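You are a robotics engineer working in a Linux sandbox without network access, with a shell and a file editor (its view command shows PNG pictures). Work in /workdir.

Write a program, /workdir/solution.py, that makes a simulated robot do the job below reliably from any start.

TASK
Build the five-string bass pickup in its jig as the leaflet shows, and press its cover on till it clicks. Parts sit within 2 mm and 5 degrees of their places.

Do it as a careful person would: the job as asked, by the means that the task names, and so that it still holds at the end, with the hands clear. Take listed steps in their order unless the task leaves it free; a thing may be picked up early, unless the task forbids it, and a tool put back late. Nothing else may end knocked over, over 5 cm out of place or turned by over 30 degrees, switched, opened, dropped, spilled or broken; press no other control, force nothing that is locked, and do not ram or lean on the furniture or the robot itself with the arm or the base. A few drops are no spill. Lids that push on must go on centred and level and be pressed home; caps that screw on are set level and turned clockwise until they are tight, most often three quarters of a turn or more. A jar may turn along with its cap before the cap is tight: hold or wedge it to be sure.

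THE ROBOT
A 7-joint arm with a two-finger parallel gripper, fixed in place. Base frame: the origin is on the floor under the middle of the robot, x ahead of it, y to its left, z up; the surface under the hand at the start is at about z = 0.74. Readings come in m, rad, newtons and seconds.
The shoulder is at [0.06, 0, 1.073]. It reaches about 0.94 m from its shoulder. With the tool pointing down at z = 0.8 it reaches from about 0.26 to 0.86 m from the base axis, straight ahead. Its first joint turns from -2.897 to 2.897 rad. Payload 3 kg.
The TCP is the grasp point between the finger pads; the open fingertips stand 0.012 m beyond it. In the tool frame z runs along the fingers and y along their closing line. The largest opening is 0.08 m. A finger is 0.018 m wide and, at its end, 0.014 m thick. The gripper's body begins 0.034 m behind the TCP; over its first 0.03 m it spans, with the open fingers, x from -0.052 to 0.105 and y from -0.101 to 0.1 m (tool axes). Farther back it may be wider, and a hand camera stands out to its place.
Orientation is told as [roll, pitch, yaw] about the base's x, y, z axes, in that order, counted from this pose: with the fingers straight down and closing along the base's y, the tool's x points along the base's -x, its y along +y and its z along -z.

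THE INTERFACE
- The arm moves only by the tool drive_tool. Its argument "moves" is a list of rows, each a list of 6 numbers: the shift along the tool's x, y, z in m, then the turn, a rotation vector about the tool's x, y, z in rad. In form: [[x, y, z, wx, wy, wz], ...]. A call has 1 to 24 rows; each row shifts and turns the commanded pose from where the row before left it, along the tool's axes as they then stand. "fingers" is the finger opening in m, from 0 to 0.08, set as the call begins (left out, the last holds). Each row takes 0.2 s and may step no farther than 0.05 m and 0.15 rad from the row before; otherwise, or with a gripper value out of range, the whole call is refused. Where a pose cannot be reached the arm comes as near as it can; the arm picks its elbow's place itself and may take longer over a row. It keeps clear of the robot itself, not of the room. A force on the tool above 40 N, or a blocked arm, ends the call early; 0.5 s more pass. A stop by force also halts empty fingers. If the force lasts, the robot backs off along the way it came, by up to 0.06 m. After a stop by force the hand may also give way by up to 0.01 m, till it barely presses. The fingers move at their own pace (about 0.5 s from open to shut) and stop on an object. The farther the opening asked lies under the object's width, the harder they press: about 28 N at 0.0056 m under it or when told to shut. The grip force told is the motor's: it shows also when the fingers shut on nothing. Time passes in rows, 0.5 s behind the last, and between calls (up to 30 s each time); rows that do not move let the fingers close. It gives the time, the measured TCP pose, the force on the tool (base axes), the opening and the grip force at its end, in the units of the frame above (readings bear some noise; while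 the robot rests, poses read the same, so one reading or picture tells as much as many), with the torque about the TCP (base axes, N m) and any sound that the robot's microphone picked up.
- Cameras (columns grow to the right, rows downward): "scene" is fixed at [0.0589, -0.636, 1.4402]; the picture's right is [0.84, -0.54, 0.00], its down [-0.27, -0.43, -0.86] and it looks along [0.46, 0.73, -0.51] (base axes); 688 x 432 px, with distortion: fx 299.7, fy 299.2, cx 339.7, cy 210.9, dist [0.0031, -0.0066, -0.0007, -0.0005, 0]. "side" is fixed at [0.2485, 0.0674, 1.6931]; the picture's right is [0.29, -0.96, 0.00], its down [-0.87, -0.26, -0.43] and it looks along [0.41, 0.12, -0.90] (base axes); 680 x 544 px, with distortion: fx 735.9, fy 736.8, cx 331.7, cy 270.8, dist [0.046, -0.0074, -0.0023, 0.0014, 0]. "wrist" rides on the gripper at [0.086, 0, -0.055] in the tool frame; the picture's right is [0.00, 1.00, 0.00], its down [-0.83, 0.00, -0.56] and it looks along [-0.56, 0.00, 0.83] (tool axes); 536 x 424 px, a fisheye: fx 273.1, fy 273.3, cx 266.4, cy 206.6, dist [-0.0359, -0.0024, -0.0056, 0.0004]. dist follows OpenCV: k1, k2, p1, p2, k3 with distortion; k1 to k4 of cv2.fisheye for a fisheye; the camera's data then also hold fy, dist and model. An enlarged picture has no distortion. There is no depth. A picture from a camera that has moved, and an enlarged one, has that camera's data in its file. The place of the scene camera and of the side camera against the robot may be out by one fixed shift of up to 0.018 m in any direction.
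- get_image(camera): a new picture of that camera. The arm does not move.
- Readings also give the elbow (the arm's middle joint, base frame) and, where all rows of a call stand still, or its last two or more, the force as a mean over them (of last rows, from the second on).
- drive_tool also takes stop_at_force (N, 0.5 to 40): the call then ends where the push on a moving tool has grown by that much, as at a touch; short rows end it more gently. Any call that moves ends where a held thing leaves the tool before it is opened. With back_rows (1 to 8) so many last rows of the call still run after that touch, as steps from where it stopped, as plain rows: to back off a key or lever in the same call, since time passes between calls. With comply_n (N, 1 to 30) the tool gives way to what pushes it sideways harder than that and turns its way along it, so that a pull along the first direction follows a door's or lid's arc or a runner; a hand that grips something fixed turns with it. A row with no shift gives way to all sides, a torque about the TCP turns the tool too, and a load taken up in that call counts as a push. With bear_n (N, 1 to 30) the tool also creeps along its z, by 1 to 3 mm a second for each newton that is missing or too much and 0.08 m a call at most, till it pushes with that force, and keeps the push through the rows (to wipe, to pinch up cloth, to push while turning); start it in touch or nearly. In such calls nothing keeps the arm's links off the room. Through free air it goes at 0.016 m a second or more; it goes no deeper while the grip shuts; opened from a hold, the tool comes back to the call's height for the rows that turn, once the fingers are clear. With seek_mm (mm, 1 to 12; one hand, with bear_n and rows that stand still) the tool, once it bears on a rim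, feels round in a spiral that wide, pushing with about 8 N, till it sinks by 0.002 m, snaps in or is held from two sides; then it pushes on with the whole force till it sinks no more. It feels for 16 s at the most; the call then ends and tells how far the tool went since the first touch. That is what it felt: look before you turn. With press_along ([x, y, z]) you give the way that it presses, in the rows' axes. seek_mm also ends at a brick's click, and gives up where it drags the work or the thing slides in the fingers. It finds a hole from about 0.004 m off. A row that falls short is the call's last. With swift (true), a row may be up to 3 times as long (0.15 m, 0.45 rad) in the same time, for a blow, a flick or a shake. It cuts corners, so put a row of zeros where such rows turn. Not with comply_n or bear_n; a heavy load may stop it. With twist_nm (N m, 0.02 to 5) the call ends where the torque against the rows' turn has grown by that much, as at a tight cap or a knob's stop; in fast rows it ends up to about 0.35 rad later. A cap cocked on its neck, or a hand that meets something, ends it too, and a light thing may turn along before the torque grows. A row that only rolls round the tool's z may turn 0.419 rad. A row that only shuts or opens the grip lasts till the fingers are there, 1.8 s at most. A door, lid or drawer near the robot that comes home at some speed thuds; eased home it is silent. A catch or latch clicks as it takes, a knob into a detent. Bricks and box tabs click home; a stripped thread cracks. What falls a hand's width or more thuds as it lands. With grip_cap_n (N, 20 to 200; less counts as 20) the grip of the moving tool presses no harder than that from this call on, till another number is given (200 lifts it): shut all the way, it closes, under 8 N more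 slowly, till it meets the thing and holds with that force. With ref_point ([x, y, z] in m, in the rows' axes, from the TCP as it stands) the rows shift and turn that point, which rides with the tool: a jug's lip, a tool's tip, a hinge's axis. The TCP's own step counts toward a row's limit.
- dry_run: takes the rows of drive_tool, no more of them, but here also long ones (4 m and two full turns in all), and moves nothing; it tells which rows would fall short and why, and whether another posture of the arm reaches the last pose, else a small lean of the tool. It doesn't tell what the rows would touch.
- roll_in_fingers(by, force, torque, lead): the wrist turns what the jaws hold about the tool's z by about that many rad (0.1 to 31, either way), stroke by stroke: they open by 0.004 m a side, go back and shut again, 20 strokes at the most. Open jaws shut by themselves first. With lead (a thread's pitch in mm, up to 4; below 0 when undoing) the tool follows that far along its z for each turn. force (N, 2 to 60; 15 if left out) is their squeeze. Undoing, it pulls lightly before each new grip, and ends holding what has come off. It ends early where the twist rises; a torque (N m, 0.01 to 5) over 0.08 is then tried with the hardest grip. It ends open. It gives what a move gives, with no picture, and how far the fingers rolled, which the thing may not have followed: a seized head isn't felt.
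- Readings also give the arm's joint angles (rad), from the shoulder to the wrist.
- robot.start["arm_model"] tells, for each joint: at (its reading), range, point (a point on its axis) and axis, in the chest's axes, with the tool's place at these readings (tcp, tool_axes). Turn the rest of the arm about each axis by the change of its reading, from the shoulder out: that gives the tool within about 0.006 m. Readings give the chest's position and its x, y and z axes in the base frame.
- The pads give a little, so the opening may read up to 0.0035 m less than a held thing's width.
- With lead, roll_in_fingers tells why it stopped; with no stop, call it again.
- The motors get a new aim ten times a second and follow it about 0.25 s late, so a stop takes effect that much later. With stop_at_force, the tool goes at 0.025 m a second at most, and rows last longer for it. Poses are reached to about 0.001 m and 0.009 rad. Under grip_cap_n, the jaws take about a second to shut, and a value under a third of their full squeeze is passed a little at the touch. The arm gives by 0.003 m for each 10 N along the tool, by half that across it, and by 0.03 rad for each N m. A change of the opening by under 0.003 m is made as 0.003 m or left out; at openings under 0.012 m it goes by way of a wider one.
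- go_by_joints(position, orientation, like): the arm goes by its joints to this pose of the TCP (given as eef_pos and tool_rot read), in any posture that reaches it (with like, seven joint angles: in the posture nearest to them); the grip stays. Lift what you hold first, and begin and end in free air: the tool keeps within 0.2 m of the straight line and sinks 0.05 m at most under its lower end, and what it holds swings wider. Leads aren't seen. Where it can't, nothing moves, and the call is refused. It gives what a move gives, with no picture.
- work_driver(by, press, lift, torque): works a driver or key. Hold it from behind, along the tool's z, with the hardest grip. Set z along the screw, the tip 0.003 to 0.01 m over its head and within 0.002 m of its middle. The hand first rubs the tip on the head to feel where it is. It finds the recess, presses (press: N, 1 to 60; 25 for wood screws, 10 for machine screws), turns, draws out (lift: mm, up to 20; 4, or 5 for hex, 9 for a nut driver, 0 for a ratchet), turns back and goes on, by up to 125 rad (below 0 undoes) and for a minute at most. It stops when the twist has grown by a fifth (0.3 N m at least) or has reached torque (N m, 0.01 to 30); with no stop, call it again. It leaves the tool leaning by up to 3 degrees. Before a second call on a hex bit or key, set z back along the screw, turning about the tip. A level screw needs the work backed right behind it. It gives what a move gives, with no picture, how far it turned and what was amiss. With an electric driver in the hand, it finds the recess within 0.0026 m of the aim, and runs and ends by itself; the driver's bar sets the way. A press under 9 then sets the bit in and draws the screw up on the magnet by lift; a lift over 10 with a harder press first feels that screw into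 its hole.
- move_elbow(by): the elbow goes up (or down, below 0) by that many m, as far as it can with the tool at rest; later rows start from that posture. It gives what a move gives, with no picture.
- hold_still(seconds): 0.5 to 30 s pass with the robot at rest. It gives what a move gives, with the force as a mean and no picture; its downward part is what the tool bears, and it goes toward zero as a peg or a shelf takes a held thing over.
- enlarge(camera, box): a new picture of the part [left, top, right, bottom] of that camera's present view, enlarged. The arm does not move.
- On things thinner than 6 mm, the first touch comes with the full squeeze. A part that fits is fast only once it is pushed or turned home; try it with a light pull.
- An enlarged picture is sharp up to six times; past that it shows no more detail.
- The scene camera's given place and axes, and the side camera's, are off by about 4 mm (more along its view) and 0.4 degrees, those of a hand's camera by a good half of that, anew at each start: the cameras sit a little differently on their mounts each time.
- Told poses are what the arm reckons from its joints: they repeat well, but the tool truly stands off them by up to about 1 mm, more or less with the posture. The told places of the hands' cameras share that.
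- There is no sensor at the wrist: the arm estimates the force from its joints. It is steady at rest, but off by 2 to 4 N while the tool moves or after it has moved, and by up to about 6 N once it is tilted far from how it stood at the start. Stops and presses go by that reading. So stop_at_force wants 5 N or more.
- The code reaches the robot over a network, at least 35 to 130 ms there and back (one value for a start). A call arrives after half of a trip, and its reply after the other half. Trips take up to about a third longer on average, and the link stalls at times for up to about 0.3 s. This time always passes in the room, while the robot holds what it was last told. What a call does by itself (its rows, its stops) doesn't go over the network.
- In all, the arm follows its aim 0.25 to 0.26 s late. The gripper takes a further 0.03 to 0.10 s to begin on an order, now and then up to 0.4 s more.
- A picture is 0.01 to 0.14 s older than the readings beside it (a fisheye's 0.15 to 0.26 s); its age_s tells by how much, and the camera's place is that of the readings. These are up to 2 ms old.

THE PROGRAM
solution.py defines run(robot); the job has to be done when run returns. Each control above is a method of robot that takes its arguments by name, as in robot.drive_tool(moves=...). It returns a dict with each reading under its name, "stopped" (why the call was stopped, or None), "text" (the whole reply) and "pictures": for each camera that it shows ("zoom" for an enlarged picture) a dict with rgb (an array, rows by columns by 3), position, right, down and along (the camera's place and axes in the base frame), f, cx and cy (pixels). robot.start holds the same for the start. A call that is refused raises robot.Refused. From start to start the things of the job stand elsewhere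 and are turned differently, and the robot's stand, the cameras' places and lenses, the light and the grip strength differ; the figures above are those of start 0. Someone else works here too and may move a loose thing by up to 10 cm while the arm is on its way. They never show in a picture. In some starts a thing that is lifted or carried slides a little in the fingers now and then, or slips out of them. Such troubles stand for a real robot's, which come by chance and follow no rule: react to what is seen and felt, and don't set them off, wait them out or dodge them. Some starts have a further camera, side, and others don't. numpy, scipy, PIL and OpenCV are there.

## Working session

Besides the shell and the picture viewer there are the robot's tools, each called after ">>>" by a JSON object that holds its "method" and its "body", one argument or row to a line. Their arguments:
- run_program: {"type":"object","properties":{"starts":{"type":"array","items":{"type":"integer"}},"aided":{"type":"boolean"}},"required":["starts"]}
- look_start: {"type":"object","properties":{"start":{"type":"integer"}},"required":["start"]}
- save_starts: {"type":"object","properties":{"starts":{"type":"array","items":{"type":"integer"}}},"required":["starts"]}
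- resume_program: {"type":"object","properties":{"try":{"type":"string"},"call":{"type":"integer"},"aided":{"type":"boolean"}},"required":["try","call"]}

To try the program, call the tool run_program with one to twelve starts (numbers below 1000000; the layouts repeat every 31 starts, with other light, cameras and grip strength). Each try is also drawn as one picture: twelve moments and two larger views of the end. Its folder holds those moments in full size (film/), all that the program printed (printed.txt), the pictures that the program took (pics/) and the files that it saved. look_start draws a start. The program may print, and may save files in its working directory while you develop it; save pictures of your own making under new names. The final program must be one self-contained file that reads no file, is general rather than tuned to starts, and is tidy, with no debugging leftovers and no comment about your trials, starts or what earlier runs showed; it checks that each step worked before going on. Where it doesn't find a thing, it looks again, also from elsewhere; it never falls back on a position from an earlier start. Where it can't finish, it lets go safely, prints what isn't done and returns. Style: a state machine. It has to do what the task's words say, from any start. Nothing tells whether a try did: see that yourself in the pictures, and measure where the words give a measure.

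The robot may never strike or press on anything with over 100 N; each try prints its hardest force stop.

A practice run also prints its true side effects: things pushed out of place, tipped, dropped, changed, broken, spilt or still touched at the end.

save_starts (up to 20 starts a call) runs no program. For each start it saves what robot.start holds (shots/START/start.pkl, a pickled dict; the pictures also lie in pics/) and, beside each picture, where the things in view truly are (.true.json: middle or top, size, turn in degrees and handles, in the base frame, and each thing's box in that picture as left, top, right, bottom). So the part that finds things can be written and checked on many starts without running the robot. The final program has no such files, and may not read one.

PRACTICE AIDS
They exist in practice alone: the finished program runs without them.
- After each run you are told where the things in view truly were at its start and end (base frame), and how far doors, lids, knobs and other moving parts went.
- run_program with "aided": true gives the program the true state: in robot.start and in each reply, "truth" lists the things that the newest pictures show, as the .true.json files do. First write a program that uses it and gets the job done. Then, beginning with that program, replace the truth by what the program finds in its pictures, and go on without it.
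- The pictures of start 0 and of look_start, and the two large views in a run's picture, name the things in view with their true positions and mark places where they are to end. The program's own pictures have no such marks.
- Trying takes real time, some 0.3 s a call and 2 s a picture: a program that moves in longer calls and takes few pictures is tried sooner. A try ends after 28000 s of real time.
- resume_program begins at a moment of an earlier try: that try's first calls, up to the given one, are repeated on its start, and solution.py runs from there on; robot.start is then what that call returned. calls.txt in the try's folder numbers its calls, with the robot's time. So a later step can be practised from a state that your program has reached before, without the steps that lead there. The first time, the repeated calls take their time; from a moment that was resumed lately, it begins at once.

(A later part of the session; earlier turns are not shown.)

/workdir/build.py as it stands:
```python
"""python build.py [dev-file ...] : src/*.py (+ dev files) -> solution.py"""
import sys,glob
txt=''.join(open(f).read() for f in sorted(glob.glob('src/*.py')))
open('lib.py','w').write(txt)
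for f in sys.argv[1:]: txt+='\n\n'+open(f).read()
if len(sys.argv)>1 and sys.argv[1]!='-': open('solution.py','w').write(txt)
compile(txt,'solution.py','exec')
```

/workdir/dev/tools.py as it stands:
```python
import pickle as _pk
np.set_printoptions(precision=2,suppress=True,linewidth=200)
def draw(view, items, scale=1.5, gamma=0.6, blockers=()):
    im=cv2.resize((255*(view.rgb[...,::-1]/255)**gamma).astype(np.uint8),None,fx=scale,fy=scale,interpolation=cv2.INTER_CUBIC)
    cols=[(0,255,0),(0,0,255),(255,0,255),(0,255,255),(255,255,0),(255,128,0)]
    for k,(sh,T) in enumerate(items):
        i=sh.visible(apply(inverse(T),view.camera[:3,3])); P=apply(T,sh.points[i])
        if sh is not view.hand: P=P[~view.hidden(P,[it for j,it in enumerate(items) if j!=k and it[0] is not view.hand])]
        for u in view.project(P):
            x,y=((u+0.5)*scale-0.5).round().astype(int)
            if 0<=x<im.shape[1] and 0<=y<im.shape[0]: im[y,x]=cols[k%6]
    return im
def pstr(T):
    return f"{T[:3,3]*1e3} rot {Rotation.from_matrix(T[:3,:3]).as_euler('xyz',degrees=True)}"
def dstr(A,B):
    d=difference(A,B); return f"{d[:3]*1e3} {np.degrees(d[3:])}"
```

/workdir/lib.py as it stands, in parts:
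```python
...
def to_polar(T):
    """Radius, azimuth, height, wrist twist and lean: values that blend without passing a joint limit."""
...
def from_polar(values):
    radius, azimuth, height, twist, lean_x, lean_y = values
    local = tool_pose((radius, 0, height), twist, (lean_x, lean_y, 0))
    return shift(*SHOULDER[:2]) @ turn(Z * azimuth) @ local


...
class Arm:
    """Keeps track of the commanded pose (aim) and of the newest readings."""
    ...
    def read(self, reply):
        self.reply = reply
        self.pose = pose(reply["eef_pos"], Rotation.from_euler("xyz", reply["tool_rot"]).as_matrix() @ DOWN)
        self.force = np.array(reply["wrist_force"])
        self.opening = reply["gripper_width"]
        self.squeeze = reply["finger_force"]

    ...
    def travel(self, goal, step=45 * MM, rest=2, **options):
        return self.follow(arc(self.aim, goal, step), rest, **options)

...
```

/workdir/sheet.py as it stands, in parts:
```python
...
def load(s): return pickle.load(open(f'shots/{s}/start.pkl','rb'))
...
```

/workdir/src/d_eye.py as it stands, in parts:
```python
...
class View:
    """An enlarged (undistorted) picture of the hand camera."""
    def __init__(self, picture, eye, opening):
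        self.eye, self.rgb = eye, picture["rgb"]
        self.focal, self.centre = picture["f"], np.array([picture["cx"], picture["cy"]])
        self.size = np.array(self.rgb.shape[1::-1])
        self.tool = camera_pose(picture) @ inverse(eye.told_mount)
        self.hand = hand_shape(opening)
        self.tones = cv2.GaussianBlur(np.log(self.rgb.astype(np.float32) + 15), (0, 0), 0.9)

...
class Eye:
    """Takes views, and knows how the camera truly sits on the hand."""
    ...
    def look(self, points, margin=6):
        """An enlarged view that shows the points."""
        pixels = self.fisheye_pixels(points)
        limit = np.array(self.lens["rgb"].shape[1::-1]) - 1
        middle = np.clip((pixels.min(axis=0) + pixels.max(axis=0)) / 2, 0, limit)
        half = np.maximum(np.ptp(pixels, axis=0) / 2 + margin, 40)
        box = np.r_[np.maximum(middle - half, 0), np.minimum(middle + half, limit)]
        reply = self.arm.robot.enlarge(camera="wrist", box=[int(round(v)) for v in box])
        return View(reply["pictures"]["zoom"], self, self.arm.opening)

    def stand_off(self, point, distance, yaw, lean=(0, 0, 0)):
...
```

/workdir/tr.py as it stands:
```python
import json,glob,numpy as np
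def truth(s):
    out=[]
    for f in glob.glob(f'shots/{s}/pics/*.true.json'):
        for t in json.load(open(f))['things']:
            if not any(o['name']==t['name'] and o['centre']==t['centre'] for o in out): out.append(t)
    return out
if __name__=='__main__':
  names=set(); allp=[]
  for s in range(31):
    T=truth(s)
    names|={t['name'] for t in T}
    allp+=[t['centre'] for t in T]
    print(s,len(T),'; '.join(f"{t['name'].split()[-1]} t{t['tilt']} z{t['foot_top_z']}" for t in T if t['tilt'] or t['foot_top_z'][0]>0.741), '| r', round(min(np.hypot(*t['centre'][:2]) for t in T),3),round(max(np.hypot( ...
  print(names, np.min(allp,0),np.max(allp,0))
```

View /workdir/runs/011_start0/film.png

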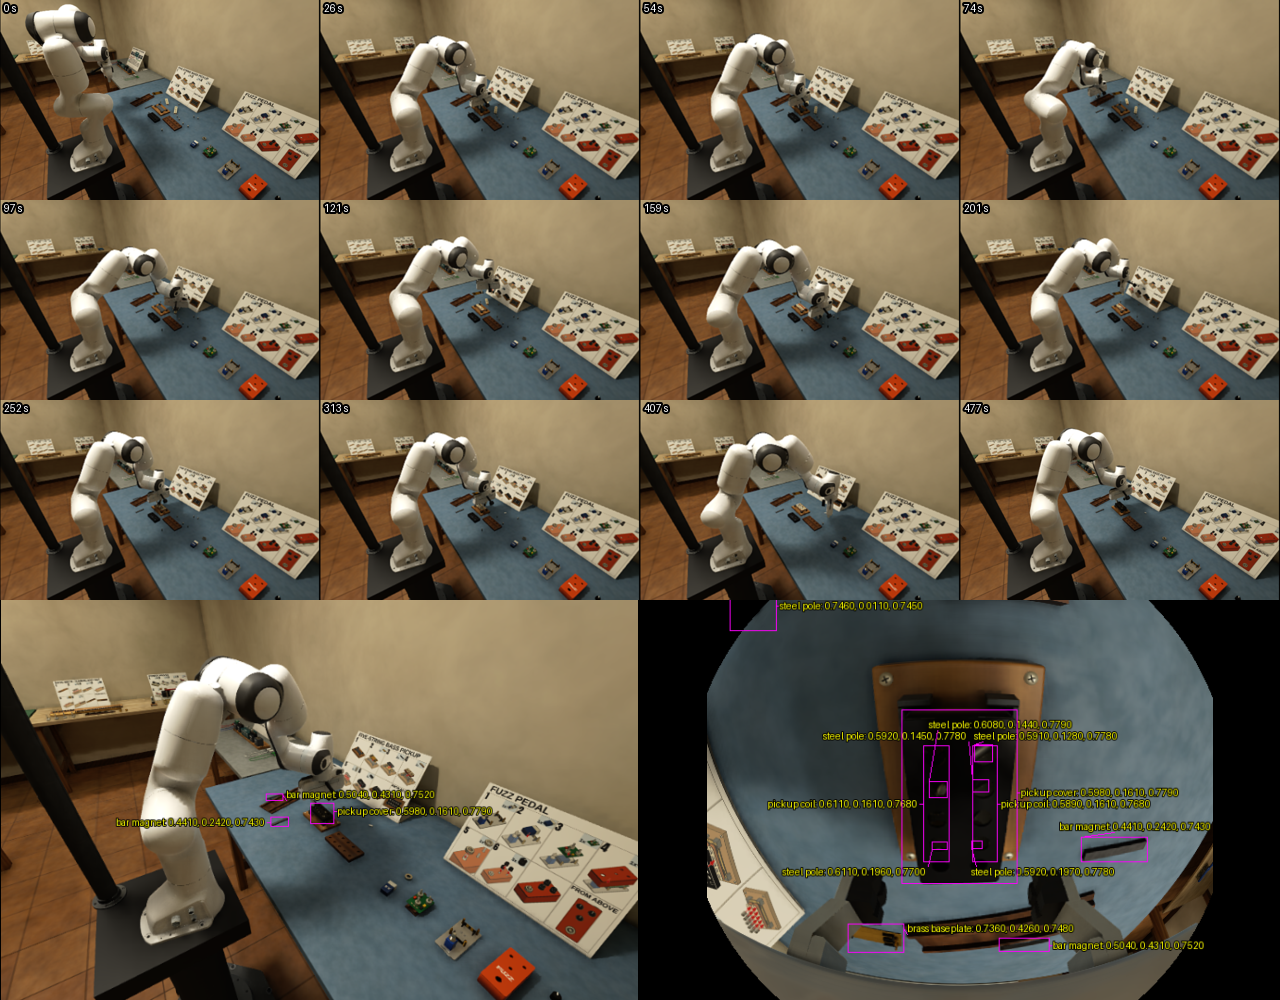

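```bash
cd /workdir; python - <<'EOF'
import pickle,cv2,numpy as np
L=pickle.load(open('runs/008_start0/log.pkl','rb'))
print([l['tag'] for l in L])
ims=[l['pic']['rgb'][...,::-1] for l in L if l['tag'].startswith('leaf')][:4]
L6=pickle.load(open('runs/006_start0/log.pkl','rb'))
ims=ims[:3]+[l['pic']['rgb'][...,::-1] for l in L6 if l['tag']=='coil'][:3]
ims=[cv2.resize(i,(660,660),interpolation=cv2.INTER_CUBIC) for i in ims]
while len(ims)<6: ims.append(ims[0]*0)
cv2.imwrite('v/a.png',np.vstack([np.hstack(ims[:3]),np.hstack(ims[3:])]))
EOF
cat shots/0/pics/000_side.true.json | head -c 1500
```

```text
['jig', 'jig', 'jig', 'jig', 'jig', 'jig', 'jig', 'jig', 'guide', 'guide', 'guide', 'guide', 'platez', 'platez', 'platez', 'platez', 'platez', 'platez', 'platez', 'platez', 'tray', 'tray', 'tray', 'tray', 'holder', 'holder', 'holder', 'holder', 'leaf', 'leaf', 'leaf', 'hand', 'hand', 'hand', 'hand']
{"time_s": 0.0, "things": [{"name": "brass baseplate", "centre": [0.736, 0.428, 0.748], "size": [0.105, 0.051, 0.016], "yaw": -11.0, "tilt": 0, "foot_top_z": [0.74, 0.756], "box": [157, 166, 223, 233]}, {"name": "bar magnet", "centre": [0.535, 0.255, 0.743], "size": [0.078, 0.012, 0.006], "yaw": 5.0, "tilt": 0, "foot_top_z": [0.74, 0.746], "box": [244, 325, 267, 382]}, {"name": "pickup coil", "centre": [0.7, 0.083, 0.746], "size": [0.1, 0.022, 0.012], "yaw": 46.0, "tilt": 0, "foot_top_z": [0.74, 0.752], "box": [387, 248, 435, 311]}, {"name": "bar magnet", "centre": [0.515, 0.42, 0.756], "size": [0.078, 0.012, 0.006], "yaw": 104.0, "tilt": 20, "foot_top_z": [0.74, 0.772], "box": [107, 323, 160, 337]}, {"name": "pickup coil", "centre": [0.717, 0.233, 0.746], "size": [0.1, 0.022, 0.012], "yaw": -118.0, "tilt": 0, "foot_top_z": [0.74, 0.752], "box": [283, 215, 339, 268]}, {"name":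 "steel pole", "centre": [0.644, -0.03, 0.748], "size": [0.01, 0.01, 0.017], "yaw": -106.0, "tilt": 0, "foot_top_z": [0.74, 0.757], "box": [476, 330, 486, 341]}, {"name": "steel pole", "centre": [0.491, 0.173, 0.748], "size": [0.01, 0.01, 0.017], "yaw": 35.0, "tilt": 0, "foot_top_z": [0.74, 0.757], "box": [300, 395, 308, 405]}, {"name": "steel pole", "centre": [0.663, 0.26, 0.748], "size": [0.01, 0.01, 0.017], "yaw": 84.0, "tilt": 0, "foot_top_z": [0.74, 0.757], "box": [278, 263, 286, 273]}, {"name": "steel pole", "centre": [0.778, 0.135, 0.748], "size": [0.01, 0.01, 0.017], "yaw": 90.0, "tilt": 0, "foot
```

View /workdir/v/a.png

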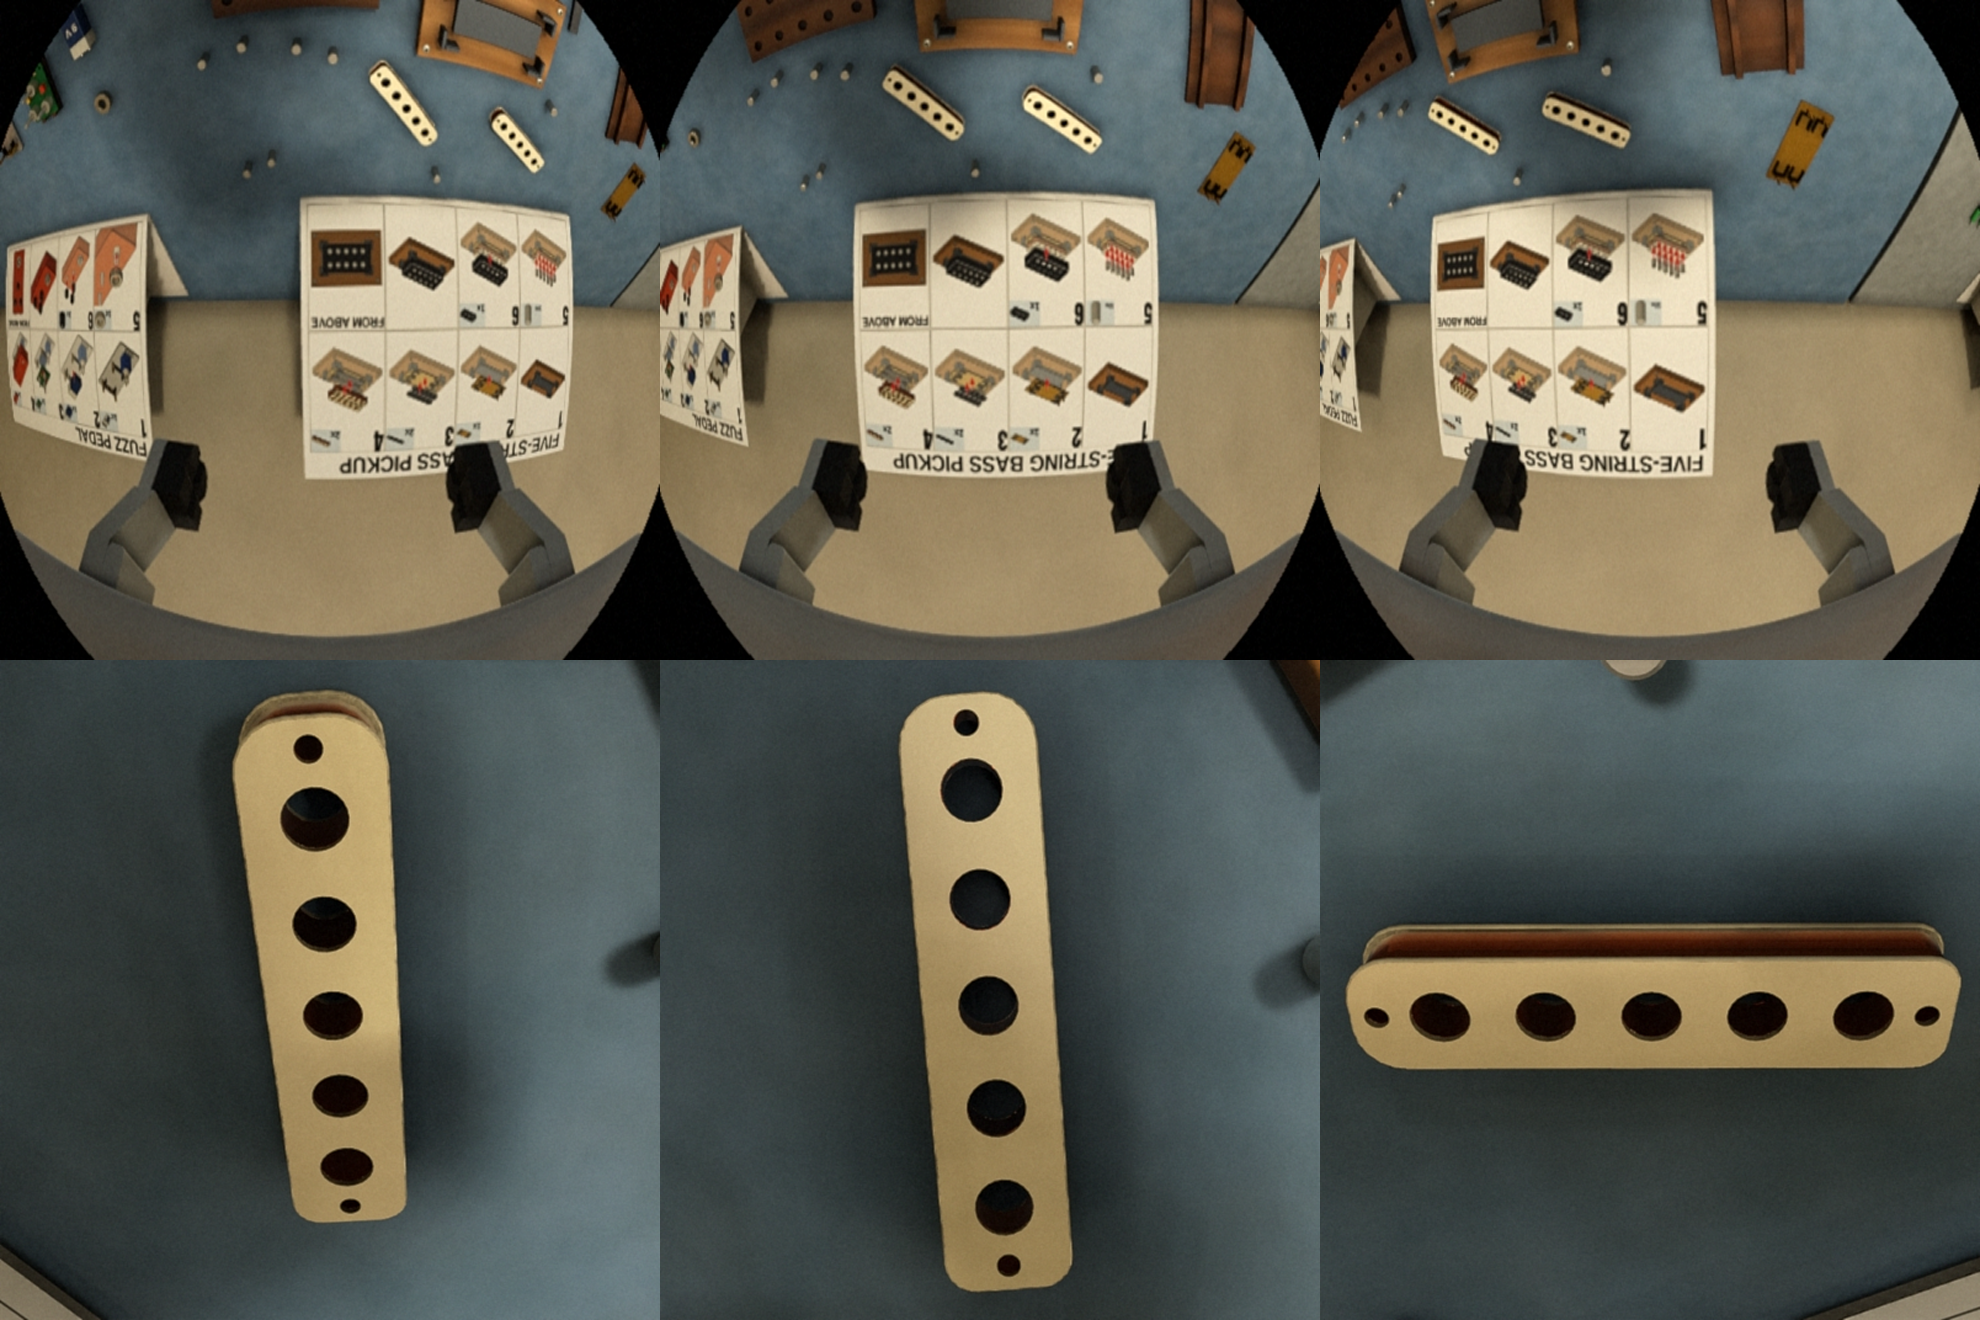

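```bash
cd /workdir; python tr.py | cut -c1-330; python - <<'EOF'
import json
d=json.load(open('/workdir/shots/3/pics/000_scene.true.json')); print([k for k in d]); print([ (t['name'],t['centre'],t['size'],t['yaw']) for t in d['things'] if 'pole' not in t['name']])
EOF
```

```text
0 16 magnet t20 z[0.74, 0.772] | r 0.471 0.851
1 16 coil t19 z[0.74, 0.758] | r 0.53 0.864
2 16 baseplate t1 z[0.753, 0.77]; coil t21 z[0.74, 0.759]; coil t0 z[0.755, 0.767] | r 0.458 0.887
3 16 baseplate t8 z[0.74, 0.771] | r 0.454 0.852
4 16 baseplate t11 z[0.74, 0.775] | r 0.515 0.878
5 16 magnet t15 z[0.746, 0.763]; coil t12 z[0.739, 0.77] | r 0.464 0.877
6 16 baseplate t10 z[0.74, 0.777] | r 0.429 0.857
7 16 coil t9 z[0.74, 0.759]; magnet t0 z[0.755, 0.761]; coil t14 z[0.74, 0.777] | r 0.474 0.925
8 16 baseplate t1 z[0.754, 0.771]; magnet t18 z[0.74, 0.762]; coil t9 z[0.74, 0.767] | r 0.467 0.855
9 16 coil t90 z[0.74, 0.762] | r 0.498 0.876
10 16 baseplate t4 z[0.74, 0.763]; coil t0 z[0.755, 0.767]; coil t0 z[0.755, 0.767] | r 0.483 0.898
11 16 magnet t17 z[0.74, 0.766]; coil t17 z[0.739, 0.78] | r 0.526 0.906
12 16 baseplate t0 z[0.755, 0.771]; coil t0 z[0.754, 0.766] | r 0.505 0.892
13 16 magnet t23 z[0.746, 0.767]; magnet t27 z[0.74, 0.768] | r 0.449 0.837
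14 16 magnet t21 z[0.74, 0.764] | r 0.535 0.924
15 16 baseplate t3 z[0.74, 0.763]; coil t4 z[0.74, 0.758] | r 0.472 0.819
16 16 baseplate t9 z[0.74, 0.771]; magnet t13 z[0.74, 0.764]; coil t4 z[0.74, 0.758] | r 0.469 0.902
17 16 baseplate t12 z[0.74, 0.773]; coil t15 z[0.74, 0.777]; coil t13 z[0.74, 0.775] | r 0.494 0.881
18 16 baseplate t0 z[0.755, 0.771]; coil t0 z[0.755, 0.767] | r 0.491 0.88
19 16 baseplate t12 z[0.74, 0.779]; coil t90 z[0.74, 0.762] | r 0.489 0.885
20 16 baseplate t1 z[0.754, 0.771]; magnet t15 z[0.74, 0.764]; coil t12 z[0.739, 0.77] | r 0.443 0.865
21 16 baseplate t13 z[0.74, 0.781]; coil t90 z[0.74, 0.762] | r 0.461 0.853
22 16 baseplate t0 z[0.755, 0.771]; coil t0 z[0.755, 0.767] | r 0.52 0.944
23 16 baseplate t11 z[0.74, 0.776]; magnet t2 z[0.753, 0.76] | r 0.471 0.874
24 16 magnet t1 z[0.753, 0.76]; coil t14 z[0.746, 0.768] | r 0.551 0.853
25 16 baseplate t21 z[0.74, 0.774]; magnet t90 z[0.74, 0.752]; magnet t20 z[0.74, 0.769]; coil t10 z[0.739, 0.768]; pole t0 z[0.748, 0.765] | r 0.426 0.809
26 16 baseplate t9 z[0.74, 0.773] | r 0.425 0.898
27 16 magnet t25 z[0.74, 0.765]; coil t0 z[0.755, 0.767]; magnet t17 z[0.74, 0.768]; coil t26 z[0.746, 0.766]; pole t0 z[0.748, 0.765] | r 0.527 0.846
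28 16 baseplate t13 z[0.74, 0.77]; magnet t180 z[0.74, 0.746] | r 0.458 0.832
29 16 baseplate t9 z[0.74, 0.772]; magnet t24 z[0.74, 0.765] | r 0.53 0.834
30 16 baseplate t10 z[0.74, 0.772]; coil t17 z[0.739, 0.78]; coil t0 z[0.755, 0.767] | r 0.473 0.854
{'pickup cover', 'pickup coil', 'brass baseplate', 'steel pole', 'bar magnet'} [-0.186 -0.579  0.743] [0.916 0.829 0.763]
['time_s', 'things']
[('brass baseplate', [0.241, 0.569, 0.756], [0.105, 0.051, 0.016], -64.0), ('bar magnet', [0.528, 0.268, 0.743], [0.078, 0.012, 0.006], 164.0), ('pickup coil', [0.668, 0.346, 0.746], [0.1, 0.022, 0.012], -88.0), ('bar magnet', [0.741, 0.421, 0.743], [0.078, 0.012, 0.006], -141.0), ('pickup coil', [0.595, 0.485, 0.746], [0.1, 0.022, 0.012], -139.0), ('pickup cover', [0.624, 0.083, 0.75], [0.105, 0.051, 0.021], -48.0)]
```

```bash
cd /workdir; python - <<'EOF'
s=open('src/d_eye.py').read()
s=s.replace('''        half = np.maximum(np.ptp(pixels, axis=0) / 2 + margin, 40)
        box = np.r_[np.maximum(middle - half, 0), np.minimum(middle + half, limit)]
        reply''','''        half = np.maximum(np.ptp(pixels, axis=0) / 2 + margin, 40)
        return self.enlarge(np.r_[np.maximum(middle - half, 0), np.minimum(middle + half, limit)])

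    def enlarge(self, box):
        reply''')
s=s.replace("self.eye, self.rgb = eye, picture[\"rgb\"]","self.eye, self.rgb = eye, picture[\"rgb\"]")
open('src/d_eye.py','w').write(s)
EOF
cat >> dev/tools.py <<'EOF'
_LOG=[]
_vinit=View.__init__
def _vi(self,picture,eye,opening):
    _vinit(self,picture,eye,opening); self.picture=picture; self.opening=opening; self.n=len(_LOG); _LOG.append(self)
View.__init__=_vi
def save_views(extra=None):
    if _LOG:
        e=_LOG[0].eye
        _pk.dump(dict(told=e.told_mount,mount=e.mount,views=[(v.picture,v.opening) for v in _LOG],extra=extra),open('views.pkl','wb'))
def load_views(d):
    D=_pk.load(open(d+'/views.pkl','rb'))
    class E: pass
    e=E(); e.told_mount=D['told']; e.mount=D['mount']; _LOG.clear()
    return e,[View(p,e,o) for p,o in D['views']],D['extra']
EOF
cat > dev/e3.py <<'EOF'
def run(robot):
    arm=Arm(robot); eye=Eye(arm)
    az=np.radians([-45,-8,29,66,103])
    if to_polar(arm.pose)[1]>0.5: az=az[::-1]
    for a in az:
        arm.travel(from_polar([0.47,a,1.09,0,0,0])); eye.enlarge([126,20,406,290])
    save_views()
EOF
python build.py dev/tools.py dev/e3.py
```

```text
(no output)
```

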